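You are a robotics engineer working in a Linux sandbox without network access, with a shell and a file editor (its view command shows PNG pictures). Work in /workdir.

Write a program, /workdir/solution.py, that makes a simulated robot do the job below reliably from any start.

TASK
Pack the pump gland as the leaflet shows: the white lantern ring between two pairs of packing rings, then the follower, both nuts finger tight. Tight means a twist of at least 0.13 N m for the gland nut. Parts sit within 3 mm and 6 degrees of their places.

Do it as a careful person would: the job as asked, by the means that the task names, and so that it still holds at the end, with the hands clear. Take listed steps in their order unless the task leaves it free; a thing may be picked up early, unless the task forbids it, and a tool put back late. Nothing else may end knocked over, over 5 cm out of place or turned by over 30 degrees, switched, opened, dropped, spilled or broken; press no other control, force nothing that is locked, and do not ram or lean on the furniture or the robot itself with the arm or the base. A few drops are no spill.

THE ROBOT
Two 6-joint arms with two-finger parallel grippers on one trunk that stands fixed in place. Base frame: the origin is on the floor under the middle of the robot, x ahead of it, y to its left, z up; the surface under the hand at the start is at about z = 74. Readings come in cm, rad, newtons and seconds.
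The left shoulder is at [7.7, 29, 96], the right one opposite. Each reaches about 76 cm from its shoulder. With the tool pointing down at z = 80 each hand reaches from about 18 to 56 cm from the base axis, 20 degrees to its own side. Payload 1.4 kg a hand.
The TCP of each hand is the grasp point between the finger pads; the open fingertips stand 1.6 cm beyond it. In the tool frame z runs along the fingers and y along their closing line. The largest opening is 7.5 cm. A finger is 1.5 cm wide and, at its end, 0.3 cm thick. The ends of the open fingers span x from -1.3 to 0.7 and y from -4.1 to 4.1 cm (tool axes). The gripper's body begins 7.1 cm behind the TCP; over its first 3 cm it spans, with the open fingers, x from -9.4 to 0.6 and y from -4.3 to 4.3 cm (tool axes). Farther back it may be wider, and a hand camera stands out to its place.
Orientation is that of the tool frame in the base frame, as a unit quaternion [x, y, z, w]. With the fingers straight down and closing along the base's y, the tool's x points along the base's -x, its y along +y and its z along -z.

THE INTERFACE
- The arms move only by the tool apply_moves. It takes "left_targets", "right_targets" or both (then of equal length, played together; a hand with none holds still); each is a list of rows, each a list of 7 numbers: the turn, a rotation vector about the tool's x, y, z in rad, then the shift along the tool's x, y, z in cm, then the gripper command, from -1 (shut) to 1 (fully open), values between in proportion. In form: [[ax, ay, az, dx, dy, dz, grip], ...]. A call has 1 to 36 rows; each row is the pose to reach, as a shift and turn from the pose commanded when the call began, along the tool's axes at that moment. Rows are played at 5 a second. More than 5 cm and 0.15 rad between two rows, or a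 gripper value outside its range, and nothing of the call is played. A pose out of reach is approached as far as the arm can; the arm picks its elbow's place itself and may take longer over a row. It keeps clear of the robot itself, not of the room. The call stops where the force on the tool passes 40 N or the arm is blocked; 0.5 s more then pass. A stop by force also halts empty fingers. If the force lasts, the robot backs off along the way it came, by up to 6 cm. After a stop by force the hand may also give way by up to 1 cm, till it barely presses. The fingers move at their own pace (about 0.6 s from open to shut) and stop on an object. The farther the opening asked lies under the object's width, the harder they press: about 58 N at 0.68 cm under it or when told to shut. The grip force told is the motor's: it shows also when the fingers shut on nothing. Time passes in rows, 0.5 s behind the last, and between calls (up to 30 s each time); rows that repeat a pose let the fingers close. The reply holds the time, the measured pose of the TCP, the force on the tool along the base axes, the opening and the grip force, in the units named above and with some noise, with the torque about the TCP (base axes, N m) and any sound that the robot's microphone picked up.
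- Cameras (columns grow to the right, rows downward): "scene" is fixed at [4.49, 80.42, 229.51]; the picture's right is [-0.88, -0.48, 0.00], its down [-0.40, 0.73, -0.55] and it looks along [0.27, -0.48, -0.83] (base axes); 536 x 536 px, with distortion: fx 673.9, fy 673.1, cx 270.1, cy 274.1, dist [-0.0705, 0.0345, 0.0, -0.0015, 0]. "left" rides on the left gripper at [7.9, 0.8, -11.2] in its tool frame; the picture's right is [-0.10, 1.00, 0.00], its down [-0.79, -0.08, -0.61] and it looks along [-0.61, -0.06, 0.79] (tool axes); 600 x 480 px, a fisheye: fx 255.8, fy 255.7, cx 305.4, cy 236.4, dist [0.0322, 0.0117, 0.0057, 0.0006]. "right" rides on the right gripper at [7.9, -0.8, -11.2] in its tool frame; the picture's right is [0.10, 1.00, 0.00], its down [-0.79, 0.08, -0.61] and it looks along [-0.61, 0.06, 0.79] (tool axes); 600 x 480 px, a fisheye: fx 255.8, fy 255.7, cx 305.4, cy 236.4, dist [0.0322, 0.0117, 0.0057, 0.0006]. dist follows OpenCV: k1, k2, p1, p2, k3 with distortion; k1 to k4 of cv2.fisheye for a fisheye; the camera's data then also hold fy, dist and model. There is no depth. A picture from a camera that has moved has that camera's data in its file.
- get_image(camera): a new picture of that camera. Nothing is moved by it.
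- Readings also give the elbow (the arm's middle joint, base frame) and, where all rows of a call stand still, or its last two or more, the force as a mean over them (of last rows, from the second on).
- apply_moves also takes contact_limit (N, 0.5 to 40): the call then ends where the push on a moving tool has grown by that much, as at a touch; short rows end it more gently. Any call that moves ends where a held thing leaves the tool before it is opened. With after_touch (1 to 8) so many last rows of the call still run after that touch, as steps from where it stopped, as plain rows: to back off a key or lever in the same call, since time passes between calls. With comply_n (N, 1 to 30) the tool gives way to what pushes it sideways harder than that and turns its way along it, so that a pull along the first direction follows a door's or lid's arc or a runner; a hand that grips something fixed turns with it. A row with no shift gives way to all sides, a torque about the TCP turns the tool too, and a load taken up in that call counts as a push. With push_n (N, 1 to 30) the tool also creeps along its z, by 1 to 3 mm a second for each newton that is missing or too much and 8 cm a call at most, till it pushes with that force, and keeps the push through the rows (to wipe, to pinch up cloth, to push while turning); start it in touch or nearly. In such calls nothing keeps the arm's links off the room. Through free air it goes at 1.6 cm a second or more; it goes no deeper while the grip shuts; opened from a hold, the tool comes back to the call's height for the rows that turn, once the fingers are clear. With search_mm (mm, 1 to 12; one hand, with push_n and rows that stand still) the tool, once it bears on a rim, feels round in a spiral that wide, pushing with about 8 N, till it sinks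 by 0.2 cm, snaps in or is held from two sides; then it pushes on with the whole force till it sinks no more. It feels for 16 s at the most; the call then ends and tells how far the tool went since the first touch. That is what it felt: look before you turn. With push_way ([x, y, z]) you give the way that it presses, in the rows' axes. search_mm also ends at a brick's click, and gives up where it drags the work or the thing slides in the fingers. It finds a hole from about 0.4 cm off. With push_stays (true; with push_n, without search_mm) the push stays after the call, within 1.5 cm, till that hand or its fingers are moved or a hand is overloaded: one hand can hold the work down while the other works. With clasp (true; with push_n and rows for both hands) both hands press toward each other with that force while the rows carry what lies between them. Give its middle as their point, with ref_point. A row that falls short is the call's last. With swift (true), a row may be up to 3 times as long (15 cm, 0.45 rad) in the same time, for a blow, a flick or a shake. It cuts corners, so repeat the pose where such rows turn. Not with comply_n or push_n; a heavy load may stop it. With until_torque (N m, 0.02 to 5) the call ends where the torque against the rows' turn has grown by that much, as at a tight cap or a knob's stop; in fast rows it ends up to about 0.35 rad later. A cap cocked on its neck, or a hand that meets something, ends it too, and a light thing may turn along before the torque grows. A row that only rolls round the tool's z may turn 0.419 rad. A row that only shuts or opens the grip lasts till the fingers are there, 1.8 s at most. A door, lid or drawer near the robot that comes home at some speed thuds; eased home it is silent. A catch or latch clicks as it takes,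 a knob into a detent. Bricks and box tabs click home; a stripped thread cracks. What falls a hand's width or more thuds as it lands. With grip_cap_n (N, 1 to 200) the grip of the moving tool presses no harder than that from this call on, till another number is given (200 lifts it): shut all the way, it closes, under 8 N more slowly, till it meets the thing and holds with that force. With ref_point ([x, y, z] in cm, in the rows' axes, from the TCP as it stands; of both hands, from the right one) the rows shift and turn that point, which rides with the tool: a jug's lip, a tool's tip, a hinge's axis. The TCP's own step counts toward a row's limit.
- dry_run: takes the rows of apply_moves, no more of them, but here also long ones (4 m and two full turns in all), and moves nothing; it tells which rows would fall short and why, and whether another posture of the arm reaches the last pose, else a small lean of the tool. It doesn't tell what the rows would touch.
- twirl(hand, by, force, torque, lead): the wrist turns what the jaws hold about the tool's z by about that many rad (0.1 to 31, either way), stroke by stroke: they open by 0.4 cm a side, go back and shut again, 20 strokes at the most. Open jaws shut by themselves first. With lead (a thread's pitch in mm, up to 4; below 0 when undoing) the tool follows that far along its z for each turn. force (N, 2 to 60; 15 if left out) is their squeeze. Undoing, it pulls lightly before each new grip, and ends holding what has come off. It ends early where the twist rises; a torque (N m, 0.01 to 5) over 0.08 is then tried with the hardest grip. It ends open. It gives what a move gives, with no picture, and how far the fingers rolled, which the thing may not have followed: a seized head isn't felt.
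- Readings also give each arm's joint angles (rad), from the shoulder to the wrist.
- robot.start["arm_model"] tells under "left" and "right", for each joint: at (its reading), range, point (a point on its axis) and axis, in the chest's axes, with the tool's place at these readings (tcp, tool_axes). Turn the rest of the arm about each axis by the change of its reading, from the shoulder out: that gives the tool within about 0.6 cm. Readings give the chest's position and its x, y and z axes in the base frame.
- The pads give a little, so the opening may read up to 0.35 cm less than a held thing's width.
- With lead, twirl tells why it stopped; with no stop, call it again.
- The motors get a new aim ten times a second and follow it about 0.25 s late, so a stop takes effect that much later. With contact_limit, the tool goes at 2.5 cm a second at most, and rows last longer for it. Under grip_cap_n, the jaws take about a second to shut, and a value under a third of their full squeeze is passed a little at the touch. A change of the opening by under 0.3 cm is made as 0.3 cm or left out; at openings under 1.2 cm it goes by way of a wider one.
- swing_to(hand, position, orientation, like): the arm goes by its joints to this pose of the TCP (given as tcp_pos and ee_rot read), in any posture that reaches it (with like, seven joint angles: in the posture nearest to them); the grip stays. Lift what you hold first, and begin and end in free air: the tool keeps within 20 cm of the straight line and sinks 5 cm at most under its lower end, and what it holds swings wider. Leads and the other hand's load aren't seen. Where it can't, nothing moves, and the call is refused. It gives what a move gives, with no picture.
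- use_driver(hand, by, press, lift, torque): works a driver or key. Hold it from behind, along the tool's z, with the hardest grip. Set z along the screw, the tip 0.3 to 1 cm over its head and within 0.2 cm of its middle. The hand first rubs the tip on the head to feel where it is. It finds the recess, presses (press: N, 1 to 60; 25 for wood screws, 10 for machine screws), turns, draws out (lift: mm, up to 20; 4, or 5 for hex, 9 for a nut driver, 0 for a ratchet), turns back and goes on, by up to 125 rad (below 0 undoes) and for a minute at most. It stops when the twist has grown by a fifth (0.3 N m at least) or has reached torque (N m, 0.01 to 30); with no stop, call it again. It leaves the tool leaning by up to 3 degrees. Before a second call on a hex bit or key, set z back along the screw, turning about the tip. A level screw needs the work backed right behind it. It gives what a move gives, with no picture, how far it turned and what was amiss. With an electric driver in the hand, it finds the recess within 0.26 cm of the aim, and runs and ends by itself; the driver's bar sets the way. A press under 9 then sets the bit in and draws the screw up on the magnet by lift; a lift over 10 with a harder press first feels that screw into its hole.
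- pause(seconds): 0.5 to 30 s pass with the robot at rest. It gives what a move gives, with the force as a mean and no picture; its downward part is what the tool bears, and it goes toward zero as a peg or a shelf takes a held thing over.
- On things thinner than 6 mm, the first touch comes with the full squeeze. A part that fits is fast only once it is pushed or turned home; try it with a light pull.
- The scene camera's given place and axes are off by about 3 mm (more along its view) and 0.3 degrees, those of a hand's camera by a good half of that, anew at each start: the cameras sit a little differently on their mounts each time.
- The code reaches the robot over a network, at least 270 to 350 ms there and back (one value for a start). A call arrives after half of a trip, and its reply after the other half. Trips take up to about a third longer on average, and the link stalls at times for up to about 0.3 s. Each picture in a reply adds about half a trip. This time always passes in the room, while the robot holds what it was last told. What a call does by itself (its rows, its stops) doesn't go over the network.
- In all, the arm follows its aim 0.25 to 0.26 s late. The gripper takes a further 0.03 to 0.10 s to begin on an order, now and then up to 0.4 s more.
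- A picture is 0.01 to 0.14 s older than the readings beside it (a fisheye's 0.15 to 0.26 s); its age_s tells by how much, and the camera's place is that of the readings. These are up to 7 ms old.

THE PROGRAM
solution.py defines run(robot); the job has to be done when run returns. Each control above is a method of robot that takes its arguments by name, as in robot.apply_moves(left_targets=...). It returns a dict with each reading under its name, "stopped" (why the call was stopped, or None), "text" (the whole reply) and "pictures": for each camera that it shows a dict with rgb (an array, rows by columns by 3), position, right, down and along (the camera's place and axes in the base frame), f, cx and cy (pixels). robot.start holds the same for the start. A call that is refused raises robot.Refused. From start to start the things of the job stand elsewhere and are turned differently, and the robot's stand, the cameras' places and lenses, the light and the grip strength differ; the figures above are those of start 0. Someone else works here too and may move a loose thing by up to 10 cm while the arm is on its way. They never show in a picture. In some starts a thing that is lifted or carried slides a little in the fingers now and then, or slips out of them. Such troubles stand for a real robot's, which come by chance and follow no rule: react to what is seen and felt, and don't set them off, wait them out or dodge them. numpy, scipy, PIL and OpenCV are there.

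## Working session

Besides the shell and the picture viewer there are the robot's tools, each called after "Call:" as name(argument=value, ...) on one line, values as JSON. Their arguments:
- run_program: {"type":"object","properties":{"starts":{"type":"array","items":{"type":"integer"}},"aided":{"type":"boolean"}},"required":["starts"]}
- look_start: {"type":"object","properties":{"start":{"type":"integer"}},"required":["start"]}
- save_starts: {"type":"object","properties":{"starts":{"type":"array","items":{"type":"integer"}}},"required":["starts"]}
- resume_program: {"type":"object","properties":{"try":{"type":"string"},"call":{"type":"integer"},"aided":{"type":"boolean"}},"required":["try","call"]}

Start 0 reads:
t: 0.0
left_tcp_pos: [30.17, 13.96, 101.74]
left_ee_rot: [0.006, 1.0, -0.01, 0.003]
left_force: [0.8, -0.1, -0.6]
left_wrist_torque: [-0.05, 0.0, 0.0]
left_gripper_width: 7.5
left_grasp_force: 0.0
left_joint angles: [0.504, 0.211, 0.0, 1.442, 1.475, 1.555, 0.492]
left_elbow: [12.59, 26.4, 121.79]
right_tcp_pos: [26.05, -46.24, 101.22]
right_ee_rot: [0.008, 1.0, -0.004, -0.007]
right_force: [0.0, -0.8, 0.3]
right_wrist_torque: [-0.02, -0.01, -0.07]
right_gripper_width: 7.5
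right_grasp_force: 0.0
right_joint angles: [-0.579, 0.096, 0.0, 1.6, 1.452, 1.587, -0.564]
right_elbow: [9.81, -32.51, 122.31]
chest position: [-0.01, 0.0, 96.0]
chest axes: [[1.0, 0.0, 0.0], [0.0, 1.0, 0.0], [0.0, 0.0, 1.0]]
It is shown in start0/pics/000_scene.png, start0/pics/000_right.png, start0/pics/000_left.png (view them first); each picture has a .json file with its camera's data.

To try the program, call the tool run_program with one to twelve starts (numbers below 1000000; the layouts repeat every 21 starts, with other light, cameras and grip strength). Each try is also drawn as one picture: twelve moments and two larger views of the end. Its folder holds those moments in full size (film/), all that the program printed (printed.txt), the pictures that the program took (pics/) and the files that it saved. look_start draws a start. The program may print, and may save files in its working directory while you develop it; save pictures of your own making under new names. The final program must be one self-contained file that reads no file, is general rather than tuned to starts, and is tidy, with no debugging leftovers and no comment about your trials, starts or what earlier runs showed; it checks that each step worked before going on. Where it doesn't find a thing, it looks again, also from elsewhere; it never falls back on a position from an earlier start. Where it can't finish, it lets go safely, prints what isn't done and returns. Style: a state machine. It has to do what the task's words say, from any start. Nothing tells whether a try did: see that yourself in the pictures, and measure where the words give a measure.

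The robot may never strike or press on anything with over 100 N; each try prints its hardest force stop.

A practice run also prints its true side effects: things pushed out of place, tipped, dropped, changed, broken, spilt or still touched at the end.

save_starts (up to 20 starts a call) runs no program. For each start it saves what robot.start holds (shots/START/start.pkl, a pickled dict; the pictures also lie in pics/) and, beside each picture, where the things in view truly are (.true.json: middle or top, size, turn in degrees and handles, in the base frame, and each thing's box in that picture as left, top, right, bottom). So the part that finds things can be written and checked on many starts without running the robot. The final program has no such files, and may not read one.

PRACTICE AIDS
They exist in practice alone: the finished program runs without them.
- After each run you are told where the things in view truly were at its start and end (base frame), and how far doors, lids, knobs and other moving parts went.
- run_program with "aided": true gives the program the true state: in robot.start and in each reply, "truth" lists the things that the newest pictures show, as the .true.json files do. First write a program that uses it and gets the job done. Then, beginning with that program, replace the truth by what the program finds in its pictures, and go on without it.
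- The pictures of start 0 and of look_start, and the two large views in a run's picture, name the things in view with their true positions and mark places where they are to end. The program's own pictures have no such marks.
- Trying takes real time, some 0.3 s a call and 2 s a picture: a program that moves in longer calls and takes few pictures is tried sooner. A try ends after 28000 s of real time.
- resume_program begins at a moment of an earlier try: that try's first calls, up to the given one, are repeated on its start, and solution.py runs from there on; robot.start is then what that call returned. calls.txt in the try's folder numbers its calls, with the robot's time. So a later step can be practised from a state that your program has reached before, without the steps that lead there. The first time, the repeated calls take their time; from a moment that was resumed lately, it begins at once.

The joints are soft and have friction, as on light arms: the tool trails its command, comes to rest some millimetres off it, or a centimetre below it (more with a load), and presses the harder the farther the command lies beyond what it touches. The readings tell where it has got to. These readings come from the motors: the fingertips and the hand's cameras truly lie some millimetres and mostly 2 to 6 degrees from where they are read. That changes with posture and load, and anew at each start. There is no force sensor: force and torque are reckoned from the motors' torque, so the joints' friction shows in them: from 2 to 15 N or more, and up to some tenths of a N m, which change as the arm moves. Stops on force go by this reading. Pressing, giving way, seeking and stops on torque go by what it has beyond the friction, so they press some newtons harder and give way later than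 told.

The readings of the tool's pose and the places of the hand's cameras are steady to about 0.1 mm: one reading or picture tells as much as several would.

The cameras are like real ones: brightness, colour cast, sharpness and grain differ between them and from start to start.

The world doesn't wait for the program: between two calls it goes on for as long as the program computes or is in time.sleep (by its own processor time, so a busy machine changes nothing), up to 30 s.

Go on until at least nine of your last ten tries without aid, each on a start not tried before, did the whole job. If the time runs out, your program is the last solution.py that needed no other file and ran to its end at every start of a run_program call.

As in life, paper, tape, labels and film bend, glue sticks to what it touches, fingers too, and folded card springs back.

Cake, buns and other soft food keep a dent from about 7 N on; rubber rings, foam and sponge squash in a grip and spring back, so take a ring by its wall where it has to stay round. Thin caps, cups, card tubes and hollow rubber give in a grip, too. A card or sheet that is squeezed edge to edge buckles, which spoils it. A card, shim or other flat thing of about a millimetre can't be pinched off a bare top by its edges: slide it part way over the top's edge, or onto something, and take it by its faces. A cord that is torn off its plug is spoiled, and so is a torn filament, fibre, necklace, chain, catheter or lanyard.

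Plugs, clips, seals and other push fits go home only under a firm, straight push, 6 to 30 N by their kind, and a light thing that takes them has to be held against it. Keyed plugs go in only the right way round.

```bash
cd /workdir; ls -laR . | head -50; cat start0/pics/*.json; nproc; free -g; python3 -V; python3 -c "import cv2, scipy, numpy; print(cv2.__version__, scipy.__version__, numpy.__version__)"; pip list 2>/dev/null
```

```text
.:
total 16
drwxr-xr-x  4 agent agent 4096 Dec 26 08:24 .
drwxr-xr-x 22 root  root  4096 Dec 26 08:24 ..
drwxr-xr-x  2 agent agent 4096 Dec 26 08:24 pics
drwxr-xr-x  3 agent agent 4096 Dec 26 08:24 start0

./pics:
total 8
drwxr-xr-x 2 agent agent 4096 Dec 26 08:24 .
drwxr-xr-x 4 agent agent 4096 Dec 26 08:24 ..

./start0:
total 12
drwxr-xr-x 3 agent agent 4096 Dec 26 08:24 .
drwxr-xr-x 4 agent agent 4096 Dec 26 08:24 ..
drwxr-xr-x 2 agent agent 4096 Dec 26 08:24 pics

./start0/pics:
total 1172
drwxr-xr-x 2 agent agent   4096 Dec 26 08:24 .
drwxr-xr-x 3 agent agent   4096 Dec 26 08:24 ..
-rw-r--r-- 1 agent agent    273 Jan  1  1970 000_left.json
-rw-r--r-- 1 agent agent 426182 Jan  1  1970 000_left.png
-rw-r--r-- 1 agent agent    271 Jan  1  1970 000_right.json
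-rw-r--r-- 1 agent agent 331988 Jan  1  1970 000_right.png
-rw-r--r-- 1 agent agent    271 Jan  1  1970 000_scene.json
-rw-r--r-- 1 agent agent 411971 Jan  1  1970 000_scene.png
{"position": [22.18, 14.98, 112.93], "right": [0.1095, 0.9938, -0.0194], "down": [0.7832, -0.0742, 0.6174], "along": [0.6122, -0.0827, -0.7864], "f": 255.8, "cx": 305.4, "cy": 236.4, "fy": 255.7, "dist": [0.0322, 0.0117, 0.0057, 0.0006], "model": "fisheye", "age_s": 0.198}{"position": [18.29, -46.89, 112.54], "right": [-0.082, 0.9966, -0.007], "down": [0.7968, 0.0698, 0.6002], "along": [0.5986, 0.0435, -0.7998], "f": 255.8, "cx": 305.4, "cy": 236.4, "fy": 255.7, "dist": [0.0322, 0.0117, 0.0057, 0.0006], "model": "fisheye", "age_s": 0.227}{"position": [4.49, 80.42, 229.51], "right": [-0.8767, -0.481, 0.0], "down": [-0.4013, 0.7314, -0.5514], "along": [0.2652, -0.4834, -0.8343], "f": 673.9, "cx": 270.1, "cy": 274.1, "fy": 673.1, "dist": [-0.0705, 0.0345, 0.0, -0.0015, 0], "model": "radial", "age_s": 0.033}2
               total        used        free      shared  buff/cache   available
Mem:               3           0           3           0           0           3
Swap:              0           0           0
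Python 3.13.15
4.12.0 1.16.1 2.3.5
```

View /workdir/start0/pics/000_scene.png

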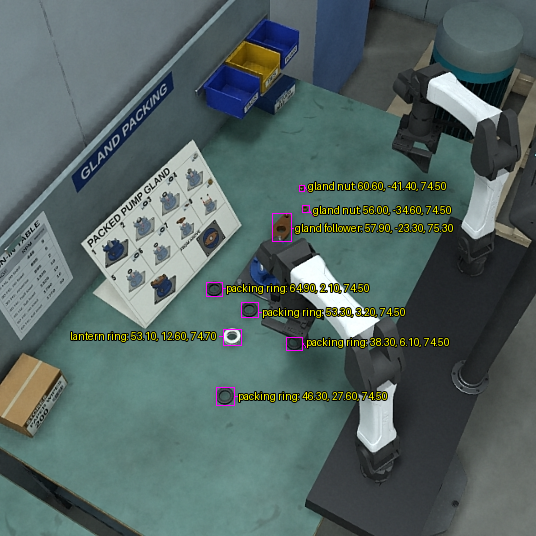

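View /workdir/start0/pics/000_right.png

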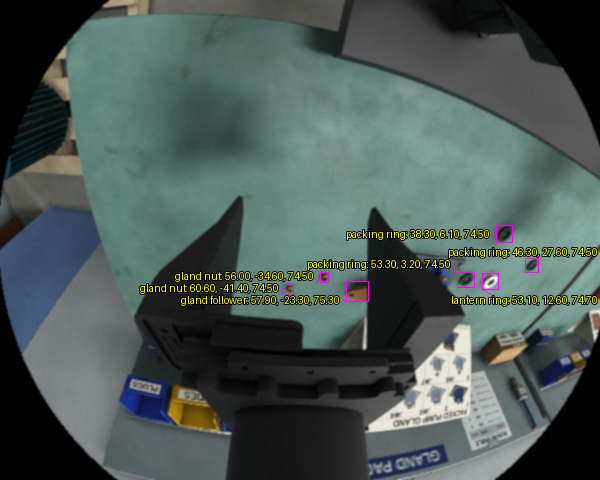

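View /workdir/start0/pics/000_left.png

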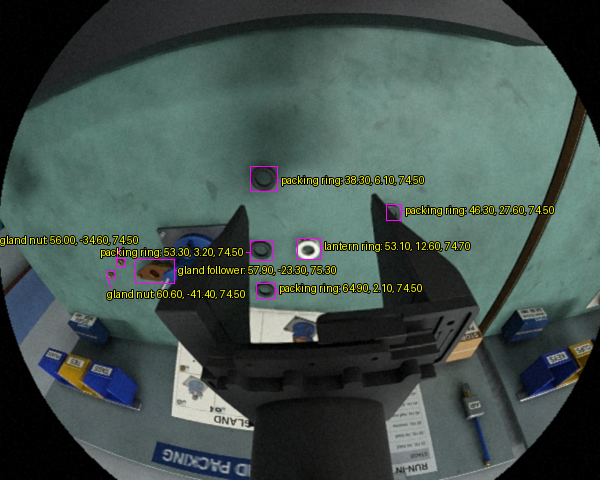

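Call:
save_starts(starts=[0,1,2,3,4,5,6,7,8,9,10,11,12,13,14,15,16,17,18,19])

```text
shots/0: start.pkl, pics/000_scene.true.json, pics/000_right.true.json, pics/000_left.true.json
shots/1: start.pkl, pics/000_scene.true.json, pics/000_right.true.json, pics/000_left.true.json
shots/2: start.pkl, pics/000_scene.true.json, pics/000_right.true.json, pics/000_left.true.json
shots/3: start.pkl, pics/000_scene.true.json, pics/000_right.true.json, pics/000_left.true.json
shots/4: start.pkl, pics/000_scene.true.json, pics/000_right.true.json, pics/000_left.true.json
shots/5: start.pkl, pics/000_scene.true.json, pics/000_right.true.json, pics/000_left.true.json
shots/6: start.pkl, pics/000_scene.true.json, pics/000_right.true.json, pics/000_left.true.json
shots/7: start.pkl, pics/000_scene.true.json, pics/000_right.true.json, pics/000_left.true.json
shots/8: start.pkl, pics/000_scene.true.json, pics/000_right.true.json, pics/000_left.true.json
shots/9: start.pkl, pics/000_scene.true.json, pics/000_right.true.json, pics/000_left.true.json
shots/10: start.pkl, pics/000_scene.true.json, pics/000_right.true.json, pics/000_left.true.json
shots/11: start.pkl, pics/000_scene.true.json, pics/000_right.true.json, pics/000_left.true.json
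shots/12: start.pkl, pics/000_scene.true.json, pics/000_right.true.json, pics/000_left.true.json
shots/13: start.pkl, pics/000_scene.true.json, pics/000_right.true.json, pics/000_left.true.json
shots/14: start.pkl, pics/000_scene.true.json, pics/000_right.true.json, pics/000_left.true.json
shots/15: start.pkl, pics/000_scene.true.json, pics/000_right.true.json, pics/000_left.true.json
shots/16: start.pkl, pics/000_scene.true.json, pics/000_right.true.json, pics/000_left.true.json
shots/17: start.pkl, pics/000_scene.true.json, pics/000_right.true.json, pics/000_left.true.json
shots/18: start.pkl, pics/000_scene.true.json, pics/000_right.true.json, pics/000_left.true.json
shots/19: start.pkl, pics/000_scene.true.json, pics/000_right.true.json, pics/000_left.true.json
```

Call:
look_start(start=1)

```text
t: 0.0
left_tcp_pos: [30.33, 15.16, 101.7]
left_ee_rot: [0.003, 1.0, 0.003, 0.013]
left_force: [-0.9, 0.5, 0.7]
left_wrist_torque: [-0.02, -0.03, 0.06]
left_gripper_width: 7.5
left_grasp_force: 0.0
left_joint angles: [0.487, 0.188, 0.0, 1.468, 1.464, 1.588, 0.482]
left_elbow: [12.11, 26.81, 121.9]
right_tcp_pos: [25.92, -9.08, 101.6]
right_ee_rot: [-0.007, 1.0, 0.001, 0.008]
right_force: [-0.8, -0.6, -0.5]
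right_wrist_torque: [0.04, -0.03, 0.03]
right_gripper_width: 7.5
right_grasp_force: 0.1
right_joint angles: [0.716, 0.185, 0.0, 1.477, 1.468, 1.58, 0.702]
right_elbow: [11.18, -25.49, 121.9]
chest position: [-0.01, 0.0, 95.99]
chest axes: [[1.0, 0.0004, 0.0], [-0.0004, 1.0, 0.0], [0.0, 0.0, 1.0]]
pictures: runs/002_start1/pics/000_scene.png, runs/002_start1/pics/000_right.png, runs/002_start1/pics/000_left.png
```

```bash
cd /workdir; ls shots/0 shots/0/pics; cat shots/0/pics/000_scene.true.json; echo; cat shots/0/pics/000_left.true.json; echo; python3 -c "
import pickle
d=pickle.load(open('shots/0/start.pkl','rb'))
for k,v in d.items():
    if k=='pictures':
        for c,p in v.items(): print(c,{a:(b if a!='rgb' else b.shape) for a,b in p.items()})
    else: print(k,repr(v))
"
```

```text
shots/0:
pics
start.pkl

shots/0/pics:
000_left.json
000_left.png
000_left.true.json
000_right.json
000_right.png
000_right.true.json
000_scene.json
000_scene.png
000_scene.true.json
{"time_s": 0.0, "things": [{"name": "packing ring", "centre": [53.3, 3.2, 74.5], "size": [4.4, 4.4, 1.0], "yaw": -96.0, "tilt": 0, "foot_top_z": [74.0, 75.0], "box": [241, 302, 258, 317]}, {"name": "packing ring", "centre": [38.3, 6.1, 74.5], "size": [4.4, 4.4, 1.0], "yaw": -100.0, "tilt": 0, "foot_top_z": [74.0, 75.0], "box": [286, 337, 302, 350]}, {"name": "lantern ring", "centre": [53.1, 12.6, 74.7], "size": [4.4, 4.4, 1.4], "yaw": -92.0, "tilt": 0, "foot_top_z": [74.0, 75.4], "box": [223, 329, 241, 345]}, {"name": "packing ring", "centre": [64.9, 2.1, 74.5], "size": [4.4, 4.4, 1.0], "yaw": -87.0, "tilt": 0, "foot_top_z": [74.0, 75.0], "box": [206, 282, 222, 296]}, {"name": "packing ring", "centre": [46.3, 27.6, 74.5], "size": [4.4, 4.4, 1.0], "yaw": -90.0, "tilt": 0, "foot_top_z": [74.0, 75.0], "box":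 [216, 387, 234, 405]}, {"name": "gland follower", "centre": [57.9, -23.3, 75.3], "size": [11.8, 5.2, 2.6], "yaw": -81.0, "tilt": 0, "foot_top_z": [74.0, 76.6], "box": [272, 213, 291, 241]}, {"name": "gland nut", "centre": [56.0, -34.6, 74.5], "size": [2.0, 1.7, 1.0], "yaw": -100.0, "tilt": 0, "foot_top_z": [74.0, 75.0], "box": [302, 205, 309, 212]}, {"name": "gland nut", "centre": [60.6, -41.4, 74.5], "size": [2.0, 1.7, 1.0], "yaw": -109.0, "tilt": 0, "foot_top_z": [74.0, 75.0], "box": [299, 185, 304, 191]}]}
{"time_s": 0.0, "things": [{"name": "packing ring", "centre": [53.3, 3.2, 74.5], "size": [4.4, 4.4, 1.0], "yaw": -96.0, "tilt": 0, "foot_top_z": [74.0, 75.0], "box": [250, 240, 272, 260]}, {"name": "packing ring", "centre": [38.3, 6.1, 74.5], "size": [4.4, 4.4, 1.0], "yaw": -100.0, "tilt": 0, "foot_top_z": [74.0, 75.0], "box": [250, 166, 277, 191]}, {"name": "lantern ring", "centre": [53.1, 12.6, 74.7], "size": [4.4, 4.4, 1.4], "yaw": -92.0, "tilt": 0, "foot_top_z": [74.0, 75.4], "box": [297, 238, 320, 259]}, {"name": "packing ring", "centre": [64.9, 2.1, 74.5], "size": [4.4, 4.4, 1.0], "yaw": -87.0, "tilt": 0, "foot_top_z": [74.0, 75.0], "box": [256, 283, 275, 298]}, {"name": "packing ring", "centre": [46.3, 27.6, 74.5], "size": [4.4, 4.4, 1.0], "yaw": -90.0, "tilt": 0, "foot_top_z": [74.0, 75.0], "box": [386, 204, 401, 220]}, {"name": "gland follower", "centre": [57.9, -23.3, 75.3], "size": [11.8, 5.2, 2.6], "yaw": -81.0, "tilt": 0, "foot_top_z": [74.0, 76.6], "box": [135, 259, 174, 283]}, {"name": "gland nut", "centre": [56.0, -34.6, 74.5], "size": [2.0, 1.7, 1.0], "yaw": -100.0, "tilt": 0, "foot_top_z": [74.0, 75.0], "box": [116, 258, 125, 266]}, {"name": "gland nut", "centre": [60.6, -41.4, 74.5], "size": [2.0, 1.7, 1.0], "yaw": -109.0, "tilt": 0, "foot_top_z":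 [74.0, 75.0], "box": [107, 271, 115, 278]}]}
stopped None
text 't: 0.0\nleft_tcp_pos: [30.17, 13.96, 101.74]\nleft_ee_rot: [0.006, 1.0, -0.01, 0.003]\nleft_force: [0.8, -0.1, -0.6]\nleft_wrist_torque: [-0.05, 0.0, 0.0]\nleft_gripper_width: 7.5\nleft_grasp_force: 0.0\nleft_joint angles: [0.504, 0.211, 0.0, 1.442, 1.475, 1.555, 0.492]\nleft_elbow: [12.59, 26.4, 121.79]\nright_tcp_pos: [26.05, -46.24, 101.22]\nright_ee_rot: [0.008, 1.0, -0.004, -0.007]\nright_force: [0.0, -0.8, 0.3]\nright_wrist_torque: [-0.02, -0.01, -0.07]\nright_gripper_width: 7.5\nright_grasp_force: 0.0\nright_joint angles: [-0.579, 0.096, 0.0, 1.6, 1.452, 1.587, -0.564]\nright_elbow: [9.81, -32.51, 122.31]\nchest position: [-0.01, 0.0, 96.0]\nchest axes: [[1.0, 0.0, 0.0], [0.0, 1.0, 0.0], [0.0, 0.0, 1.0]]'
t 0.0
left_tcp_pos [30.17, 13.96, 101.74]
left_ee_rot [0.006, 1.0, -0.01, 0.003]
left_force [0.8, -0.1, -0.6]
left_wrist_torque [-0.05, 0.0, 0.0]
left_gripper_width 7.5
left_grasp_force 0.0
left_joint angles [0.504, 0.211, 0.0, 1.442, 1.475, 1.555, 0.492]
left_elbow [12.59, 26.4, 121.79]
right_tcp_pos [26.05, -46.24, 101.22]
right_ee_rot [0.008, 1.0, -0.004, -0.007]
right_force [0.0, -0.8, 0.3]
right_wrist_torque [-0.02, -0.01, -0.07]
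right_gripper_width 7.5
right_grasp_force 0.0
right_joint angles [-0.579, 0.096, 0.0, 1.6, 1.452, 1.587, -0.564]
right_elbow [9.81, -32.51, 122.31]
chest position [-0.01, 0.0, 96.0]
chest axes [[1.0, 0.0, 0.0], [0.0, 1.0, 0.0], [0.0, 0.0, 1.0]]
scene {'position': array([  4.49,  80.42, 229.51]), 'right': array([-0.8767, -0.481 ,  0.    ]), 'down': array([-0.4013,  0.7314, -0.5514]), 'along': array([ 0.2652, -0.4834, -0.8343]), 'f': 673.9, 'cx': 270.1, 'cy': 274.1, 'fy': 673.1, 'dist': array([-0.0705,  0.0345,  0.    , -0.0015,  0.    ]), 'model': 'radial', 'age_s': 0.033, 'rgb': (536, 536, 3)}
right {'position': array([ 18.29, -46.89, 112.54]), 'right': array([-0.082 ,  0.9966, -0.007 ]), 'down': array([0.7968, 0.0698, 0.6002]), 'along': array([ 0.5986,  0.0435, -0.7998]), 'f': 255.8, 'cx': 305.4, 'cy': 236.4, 'fy': 255.7, 'dist': array([0.0322, 0.0117, 0.0057, 0.0006]), 'model': 'fisheye', 'age_s': 0.227, 'rgb': (480, 600, 3)}
left {'position': array([ 22.18,  14.98, 112.93]), 'right': array([ 0.1095,  0.9938, -0.0194]), 'down': array([ 0.7832, -0.0742,  0.6174]), 'along': array([ 0.6122, -0.0827, -0.7864]), 'f': 255.8, 'cx': 305.4, 'cy': 236.4, 'fy': 255.7, 'dist': array([0.0322, 0.0117, 0.0057, 0.0006]), 'model': 'fisheye', 'age_s': 0.198, 'rgb': (480, 600, 3)}
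arm_model {'left': {'at': [0.5051, 0.21118, 0.0, 1.44182, 1.47445, 1.55474, 0.49288], 'range': [[-2.58309, 3.01942], [-1.53589, 2.05949], [0.0, 0.0], [0.03491, 3.05433], [-1.53589, 1.53589], [0.03491, 3.10669], [-2.05949, 2.05949]], 'point': [[6.0, 30.0, -4.09], [7.75, 29.03, 0.0], [7.75, 29.03, 0.0], [12.59, 26.35, 25.81], [34.39, 14.3, 29.78], [37.94, 12.34, 22.44], [34.5, 14.18, 18.86]], 'axis': [[0.0, 0.0, -1.0], [0.4839, 0.8751, 0.0], [0.0, 0.0, 0.0], [0.4839, 0.8751, 0.0], [0.4839, 0.8751, 0.0], [0.875, -0.4839, 0.0143], [-0.0048, 0.021, 0.9998]], 'slides': [False, False, False, False, False, False, False], 'tcp': [30.16, 13.95, 5.74], 'tool_axes': [[-0.9999, 0.0123, -0.005], [0.0124, 0.9997, -0.0209], [0.0048, -0.021, -0.9998]]}, 'right': {'at': [-0.58015, 0.09564, 0.0, 1.60029, 1.45264, 1.58581, -0.56409], 'range': [[-2.58309, 3.01942], [-1.53589, 2.05949], [0.0, 0.0], [0.03491, 3.05433], [-1.53589, 1.53589], [0.03491, 3.10669], [-2.05949, 2.05949]], 'point': [[6.0, -30.0, -4.09], [7.67, -31.09, 0.0], [7.67, -31.09, 0.0], [9.78, -32.48, 26.28], [30.74, -46.21, 29.17], [34.0, -48.35, 21.75], [30.64, -46.22, 18.24]], 'axis': [[0.0, 0.0, 1.0], [0.5482, 0.8364, 0.0], [0.0, 0.0, 0.0], [0.5482, 0.8364, 0.0], [0.5482, 0.8364, 0.0], [-0.8363, 0.5482, 0.0071], [-0.0142, -0.0087, -0.9999]], 'slides': [False, False, False, False, False, False, False], 'tcp': [26.06, -46.26, 5.21], 'tool_axes': [[-0.9998, 0.0162, 0.014], [0.016, 0.9998, -0.009], [-0.0142, -0.0087, -0.9999]]}}
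```

View /workdir/runs/002_start1/pics/000_scene.png

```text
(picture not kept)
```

```bash
cd /workdir; mkdir -p tmp; cat > tools_mont.py <<'E'
import pickle,json,numpy as np,cv2
ims=[]
for s in range(20):
    d=pickle.load(open(f'shots/{s}/start.pkl','rb'))
    p=d['pictures']['scene'] if 'pictures' in d else d['scene']
    print(s,p['position'],p['along'],p['f'],p['rgb'].shape, d['left_tcp_pos'],d['right_tcp_pos'],d['chest position'])
    im=cv2.resize(p['rgb'][...,::-1],(500,500));cv2.putText(im,str(s),(5,25),0,1,(0,255,255),2);ims.append(im)
for k in range(2):
    a=ims[k*10:k*10+10]+[np.zeros_like(ims[0])]*2
    cv2.imwrite(f'tmp/m{k}.jpg',np.vstack([np.hstack(a[i*4:i*4+4]) for i in range(3)]))
for s in range(20):
    th={}
    for c in ['scene','left','right']:
        for t in json.load(open(f'shots/{s}/pics/000_{c}.true.json'))['things']:
            th[(t['name'],tuple(t['centre']))]=t
    print(s,' '.join(f"{k[0][:1]}{k[0].split()[1][:1]}({k[1][0]:.0f},{k[1][1]:.0f},{k[1][2]};{t['size'][0]},{t['yaw']:.0f})" for k,t in sorted(th.items())))
E
python3 tools_mont.py; python3 -c "
import pickle
d=pickle.load(open('shots/0/start.pkl','rb'));print(d.keys())"
```

```text
0 [  4.49  80.42 229.51] [ 0.2652 -0.4834 -0.8343] 673.9 (536, 536, 3) [30.17, 13.96, 101.74] [26.05, -46.24, 101.22] [-0.01, 0.0, 96.0]
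1 [ 41.07 -82.05 139.9 ] [ 0.0903  0.7819 -0.6169] 502.3 (536, 536, 3) [30.33, 15.16, 101.7] [25.92, -9.08, 101.6] [-0.01, 0.0, 95.99]
2 [ 25.09  63.49 168.44] [ 0.1673 -0.6125 -0.7726] 602.7 (536, 536, 3) [25.31, 46.84, 101.23] [25.66, -9.75, 101.57] [0.01, -0.0, 96.01]
3 [ 30.96 -75.55 150.73] [ 0.1947  0.6973 -0.6898] 563.6 (536, 536, 3) [29.73, 14.97, 101.62] [26.19, -7.76, 101.71] [-0.0, -0.01, 96.01]
4 [  3.82 -63.58 197.33] [ 0.2888  0.493  -0.8207] 673.9 (536, 536, 3) [25.16, 47.27, 101.3] [26.33, -7.36, 101.6] [0.0, -0.0, 96.01]
5 [ 26.97 -72.03 138.4 ] [ 0.2185  0.7519 -0.6221] 535.3 (536, 536, 3) [25.72, 10.18, 101.68] [25.46, -10.42, 101.51] [-0.01, 0.0, 96.0]
6 [ 15.91 -61.21 151.53] [ 0.3965  0.5823 -0.7097] 591.9 (536, 536, 3) [29.64, 15.65, 101.61] [25.13, -10.04, 101.61] [-0.0, 0.01, 96.01]
7 [   2.66 -103.25  156.07] [ 0.362   0.7451 -0.5602] 673.9 (536, 536, 3) [25.73, 10.03, 101.67] [30.3, -13.78, 101.67] [-0.01, 0.0, 96.01]
8 [ 29.2  -70.67 145.77] [ 0.2184  0.713  -0.6663] 486.2 (536, 536, 3) [26.46, 45.81, 101.33] [30.49, -13.44, 101.68] [0.0, -0.01, 96.01]
9 [ 26.56 -58.27 157.68] [ 0.2548  0.5786 -0.7748] 558.3 (536, 536, 3) [26.23, 46.25, 101.24] [29.84, -14.49, 101.61] [0.01, -0.01, 95.99]
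10 [ 14.08  54.78 171.4 ] [ 0.1978 -0.4954 -0.8459] 500.2 (536, 536, 3) [26.45, 45.52, 101.17] [29.05, -16.58, 101.61] [0.0, 0.01, 95.99]
11 [ 41.29 -67.23 162.59] [ 0.0587  0.6102 -0.79  ] 489.5 (536, 536, 3) [25.01, 10.53, 101.82] [25.54, -9.92, 101.65] [-0.01, 0.0, 96.0]
12 [ -2.45 -69.7  142.94] [ 0.4918  0.6531 -0.5758] 465.8 (536, 536, 3) [25.6, 46.8, 101.34] [30.6, -13.83, 101.58] [0.0, 0.02, 95.99]
13 [  7.74 -71.66 197.95] [ 0.3161  0.4779 -0.8196] 673.9 (536, 536, 3) [29.17, 17.14, 101.64] [25.99, -9.47, 101.58] [0.0, 0.01, 96.0]
14 [ 11.53 -94.5  177.14] [ 0.3596  0.648  -0.6715] 673.9 (536, 536, 3) [30.52, 14.04, 101.67] [25.86, -9.75, 101.57] [-0.0, 0.0, 96.01]
15 [ 28.28 -71.76 149.13] [ 0.235   0.7046 -0.6695] 496.8 (536, 536, 3) [25.36, 9.84, 101.74] [30.06, -15.69, 102.12] [0.0, -0.01, 95.98]
16 [ 33.08 -71.53 162.03] [ 0.1085  0.6237 -0.7741] 498.4 (536, 536, 3) [26.7, 45.45, 101.16] [25.56, -46.91, 101.21] [-0.0, 0.01, 95.99]
17 [ 31.9  -59.44 171.72] [ 0.1301  0.5031 -0.8544] 554.9 (536, 536, 3) [26.31, 45.81, 101.27] [25.74, -9.47, 101.62] [0.01, -0.0, 96.01]
18 [ 26.28 -59.19 165.94] [ 0.2103  0.5925 -0.7776] 611.8 (536, 536, 3) [30.76, 14.21, 101.72] [26.1, -46.19, 101.14] [0.01, -0.0, 96.01]
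19 [ 25.89 -83.99 142.7 ] [ 0.247   0.7465 -0.6178] 560.8 (536, 536, 3) [26.26, 8.34, 101.69] [31.07, -25.09, 101.48] [0.01, -0.03, 96.0]
0 gf(58,-23,75.3;11.8,-81) gn(56,-35,74.5;2.0,-100) gn(61,-41,74.5;2.0,-109) lr(53,13,74.7;4.4,-92) pr(38,6,74.5;4.4,-100) pr(46,28,74.5;4.4,-90) pr(53,3,74.5;4.4,-96) pr(65,2,74.5;4.4,-87)
1 gf(58,-32,75.3;11.8,-116) gn(40,-40,74.5;2.0,-52) gn(46,-24,74.5;2.0,-65) lr(57,15,74.7;4.4,-71) pr(43,10,74.5;4.4,-92) pr(46,3,74.5;4.4,-64) pr(49,22,74.5;4.4,-57) pr(64,12,74.5;4.4,-74)
2 gf(60,-34,75.3;11.8,-41) gn(38,-18,74.5;2.0,-127) gn(45,-36,74.5;2.0,-105) lr(56,17,74.7;4.4,-104) pr(40,-3,74.5;4.4,-97) pr(46,18,74.5;4.4,-60) pr(53,27,74.5;4.4,-68) pr(62,5,74.5;4.4,-69)
3 gf(64,-35,75.3;11.8,-83) gn(41,-36,74.5;2.0,-62) gn(48,-21,74.5;2.0,-125) lr(56,10,74.7;4.4,-79) pr(43,20,74.5;4.4,-119) pr(46,4,74.5;4.4,-67) pr(56,20,74.5;4.4,-61) pr(64,2,74.5;4.4,-88)
4 gf(60,-25,75.3;11.8,-99) gn(36,-28,74.5;2.0,-70) gn(50,-33,74.5;2.0,-103) lr(57,16,74.7;4.4,-78) pr(34,6,74.5;4.4,-121) pr(48,16,74.5;4.4,-124) pr(58,6,74.5;4.4,-127) pr(59,28,74.5;4.4,-80)
5 gf(57,-26,75.3;11.8,-42) gn(42,-35,74.5;2.0,-59) gn(47,-24,74.5;2.0,-52) lr(54,4,74.7;4.4,-99) pr(36,14,74.5;4.4,-89) pr(43,7,74.5;4.4,-100) pr(46,23,74.5;4.4,-98) pr(52,14,74.5;4.4,-54)
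6 gf(66,-26,75.3;11.8,-80) gn(46,-34,74.5;2.0,-71) gn(51,-34,74.5;2.0,-101) lr(65,17,74.7;4.4,-111) pr(41,15,74.5;4.4,-90) pr(48,7,74.5;4.4,-102) pr(54,11,74.5;4.4,-88) pr(56,23,74.5;4.4,-75)
7 gf(56,-33,75.3;11.8,-103) gn(35,-35,74.5;2.0,-95) gn(42,-31,74.5;2.0,-95) lr(52,2,74.7;4.4,-76) pr(42,3,74.5;4.4,-54) pr(45,20,74.5;4.4,-107) pr(60,11,74.5;4.4,-111) pr(60,28,74.5;4.4,-115)
8 gf(55,-26,75.3;11.8,-87) gn(43,-30,74.5;2.0,-110) gn(48,-23,74.5;2.0,-97) lr(59,1,74.7;4.4,-128) pr(39,18,74.5;4.4,-82) pr(42,9,74.5;4.4,-124) pr(52,8,74.5;4.4,-102) pr(56,17,74.5;4.4,-118)
9 gf(56,-22,75.3;11.8,-108) gn(43,-19,74.5;2.0,-96) gn(55,-33,74.5;2.0,-78) lr(49,3,74.7;4.4,-71) pr(46,12,74.5;4.4,-99) pr(46,22,74.5;4.4,-75) pr(60,14,74.5;4.4,-66) pr(68,11,74.5;4.4,-106)
10 gf(59,-30,75.3;11.8,-61) gn(37,-36,74.5;2.0,-116) gn(42,-20,74.5;2.0,-71) lr(59,3,74.7;4.4,-104) pr(45,18,74.5;4.4,-110) pr(46,3,74.5;4.4,-65) pr(54,10,74.5;4.4,-107) pr(55,17,74.5;4.4,-84)
11 gf(59,-26,75.3;11.8,-103) gn(43,-27,74.5;2.0,-124) gn(44,-34,74.5;2.0,-66) lr(56,16,74.7;4.4,-79) pr(35,9,74.5;4.4,-64) pr(37,-3,74.5;4.4,-109) pr(46,14,74.5;4.4,-103) pr(63,0,74.5;4.4,-117)
12 gf(64,-35,75.3;11.8,-89) gn(49,-40,74.5;2.0,-72) gn(51,-27,74.5;2.0,-96) lr(56,8,74.7;4.4,-57) pr(43,12,74.5;4.4,-118) pr(53,17,74.5;4.4,-80) pr(55,24,74.5;4.4,-96) pr(63,7,74.5;4.4,-80)
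13 gf(60,-36,75.3;11.8,-47) gn(44,-38,74.5;2.0,-75) gn(48,-23,74.5;2.0,-108) lr(55,10,74.7;4.4,-108) pr(35,5,74.5;4.4,-96) pr(40,20,74.5;4.4,-90) pr(56,26,74.5;4.4,-117) pr(66,-4,74.5;4.4,-68)
14 gf(57,-34,75.3;11.8,-92) gn(49,-23,74.5;2.0,-98) gn(51,-30,74.5;2.0,-75) lr(54,3,74.7;4.4,-115) pr(41,8,74.5;4.4,-71) pr(47,21,74.5;4.4,-103) pr(55,27,74.5;4.4,-58) pr(64,12,74.5;4.4,-110)
15 gf(63,-23,75.3;11.8,-81) gn(42,-25,74.5;2.0,-87) gn(56,-33,74.5;2.0,-97) lr(55,11,74.7;4.4,-98) pr(42,10,74.5;4.4,-72) pr(48,4,74.5;4.4,-90) pr(56,19,74.5;4.4,-104) pr(68,4,74.5;4.4,-78)
16 gf(62,-37,75.3;11.8,-43) gn(40,-18,74.5;2.0,-123) gn(55,-27,74.5;2.0,-94) lr(50,3,74.7;4.4,-71) pr(34,4,74.5;4.4,-107) pr(43,23,74.5;4.4,-81) pr(53,13,74.5;4.4,-85) pr(64,13,74.5;4.4,-106)
17 gf(58,-39,75.3;11.8,-71) gn(35,-38,74.5;2.0,-61) gn(38,-25,74.5;2.0,-63) lr(56,7,74.7;4.4,-80) pr(38,16,74.5;4.4,-110) pr(40,3,74.5;4.4,-119) pr(45,21,74.5;4.4,-90) pr(61,15,74.5;4.4,-84)
18 gf(63,-29,75.3;11.8,-81) gn(44,-41,74.5;2.0,-86) gn(56,-26,74.5;2.0,-75) lr(55,11,74.7;4.4,-105) pr(43,18,74.5;4.4,-124) pr(43,-2,74.5;4.4,-124) pr(56,27,74.5;4.4,-62) pr(62,14,74.5;4.4,-82)
19 gf(59,-41,75.3;11.8,-81) gn(42,-37,74.5;2.0,-86) gn(56,-30,74.5;2.0,-117) lr(46,-8,74.7;4.4,-103) pr(39,1,74.5;4.4,-124) pr(44,10,74.5;4.4,-113) pr(51,-1,74.5;4.4,-86) pr(63,1,74.5;4.4,-102)
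dict_keys(['stopped', 'text', 't', 'left_tcp_pos', 'left_ee_rot', 'left_force', 'left_wrist_torque', 'left_gripper_width', 'left_grasp_force', 'left_joint angles', 'left_elbow', 'right_tcp_pos', 'right_ee_rot', 'right_force', 'right_wrist_torque', 'right_gripper_width', 'right_grasp_force', 'right_joint angles', 'right_elbow', 'chest position', 'chest axes', 'pictures', 'arm_model'])
```

View /workdir/tmp/m0.jpg

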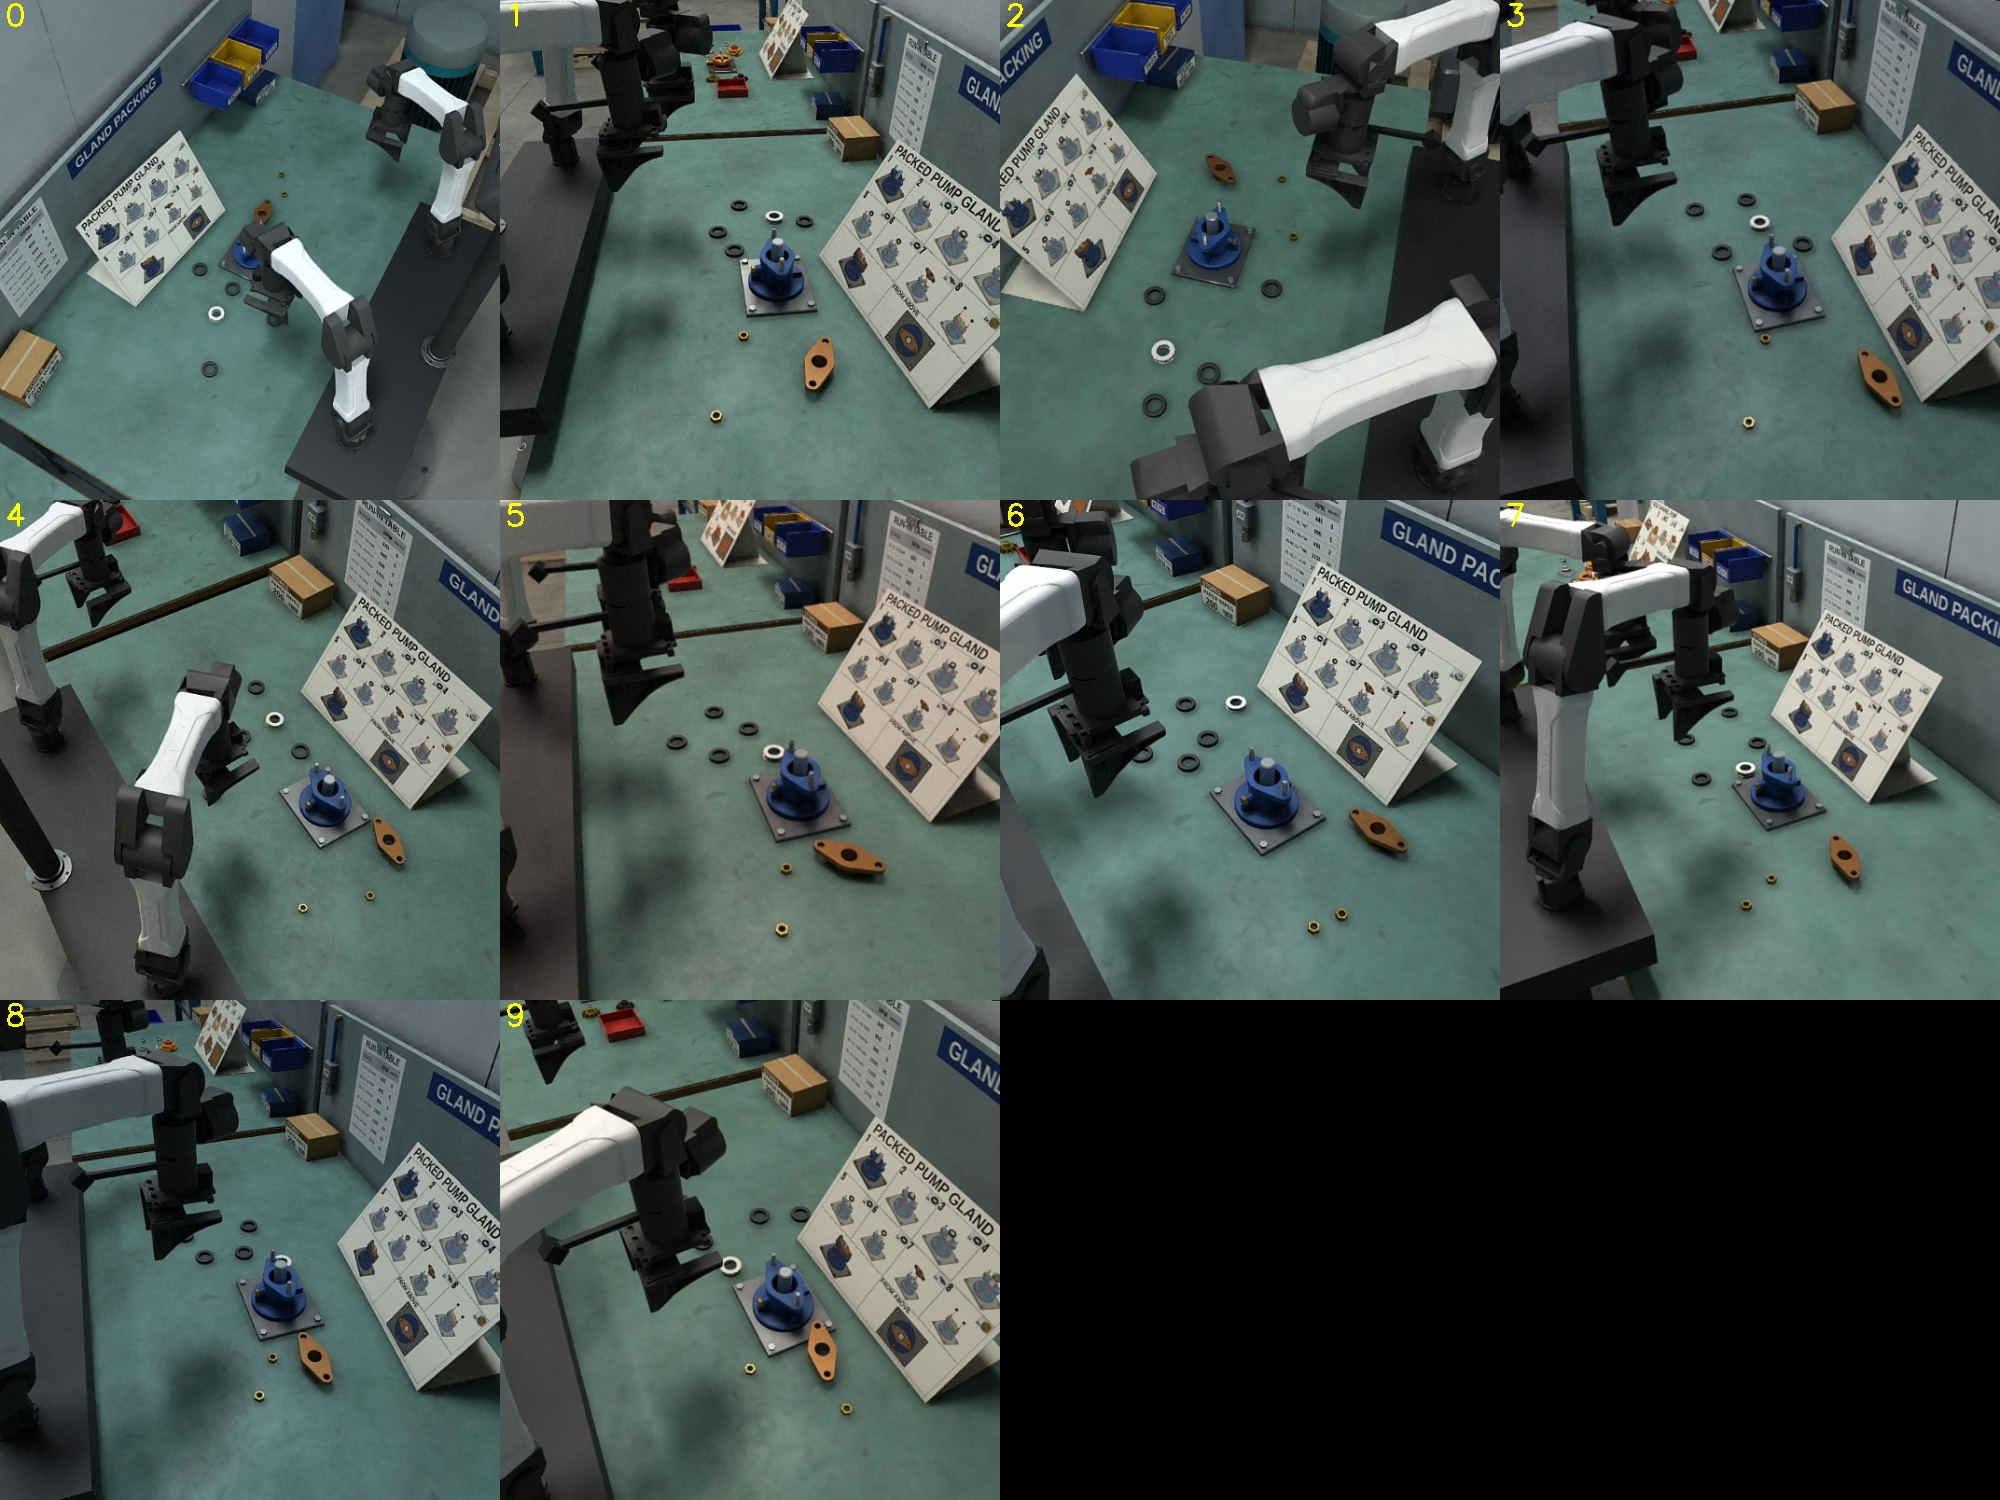

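View /workdir/tmp/m1.jpg

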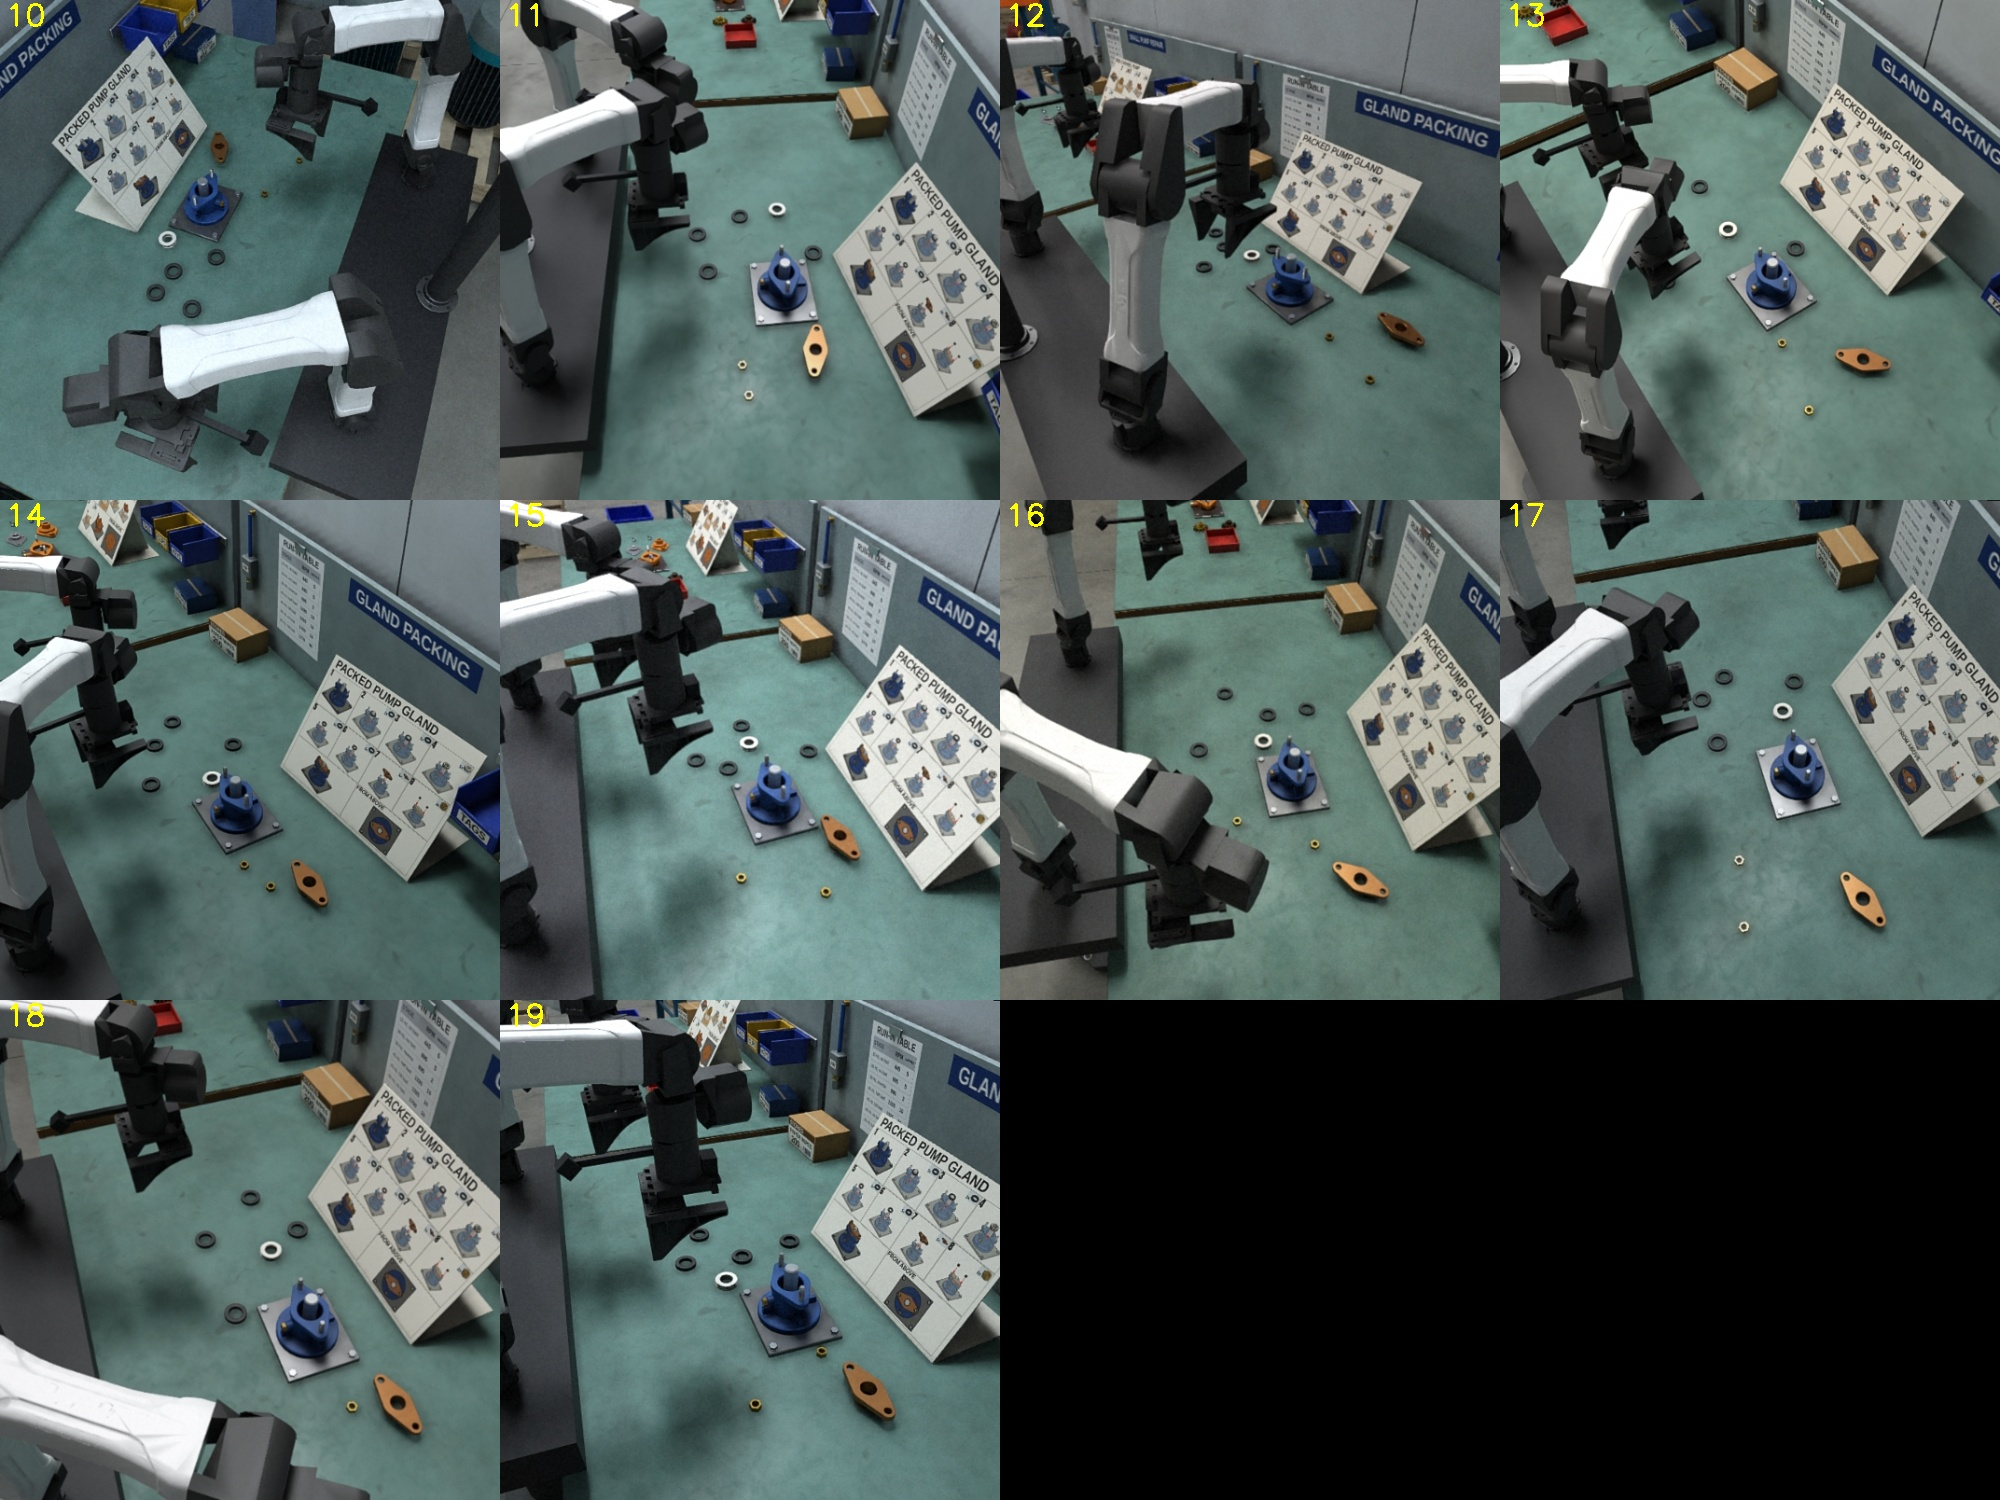

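```bash
cd /workdir; cat > tmp/z.py <<'E'
import pickle,numpy as np,cv2
def ld(s,c='scene'): return pickle.load(open(f'shots/{s}/start.pkl','rb'))['pictures'][c]['rgb'][...,::-1]
a=ld(6)[60:330,270:536]; b=ld(18)[300-20:420,270:410]; c=ld(6)[250:390,215:355]; e=ld(19)[255:395,245:385]
A=cv2.resize(a,None,fx=4,fy=4,interpolation=cv2.INTER_CUBIC)
cv2.imwrite('tmp/leaf.png',A)
cv2.imwrite('tmp/pump.png',np.hstack([cv2.resize(x,None,fx=4.5,fy=4.5,interpolation=cv2.INTER_CUBIC) for x in (b,c,e)]))
E
python3 tmp/z.py
```

```text
(no output)
```

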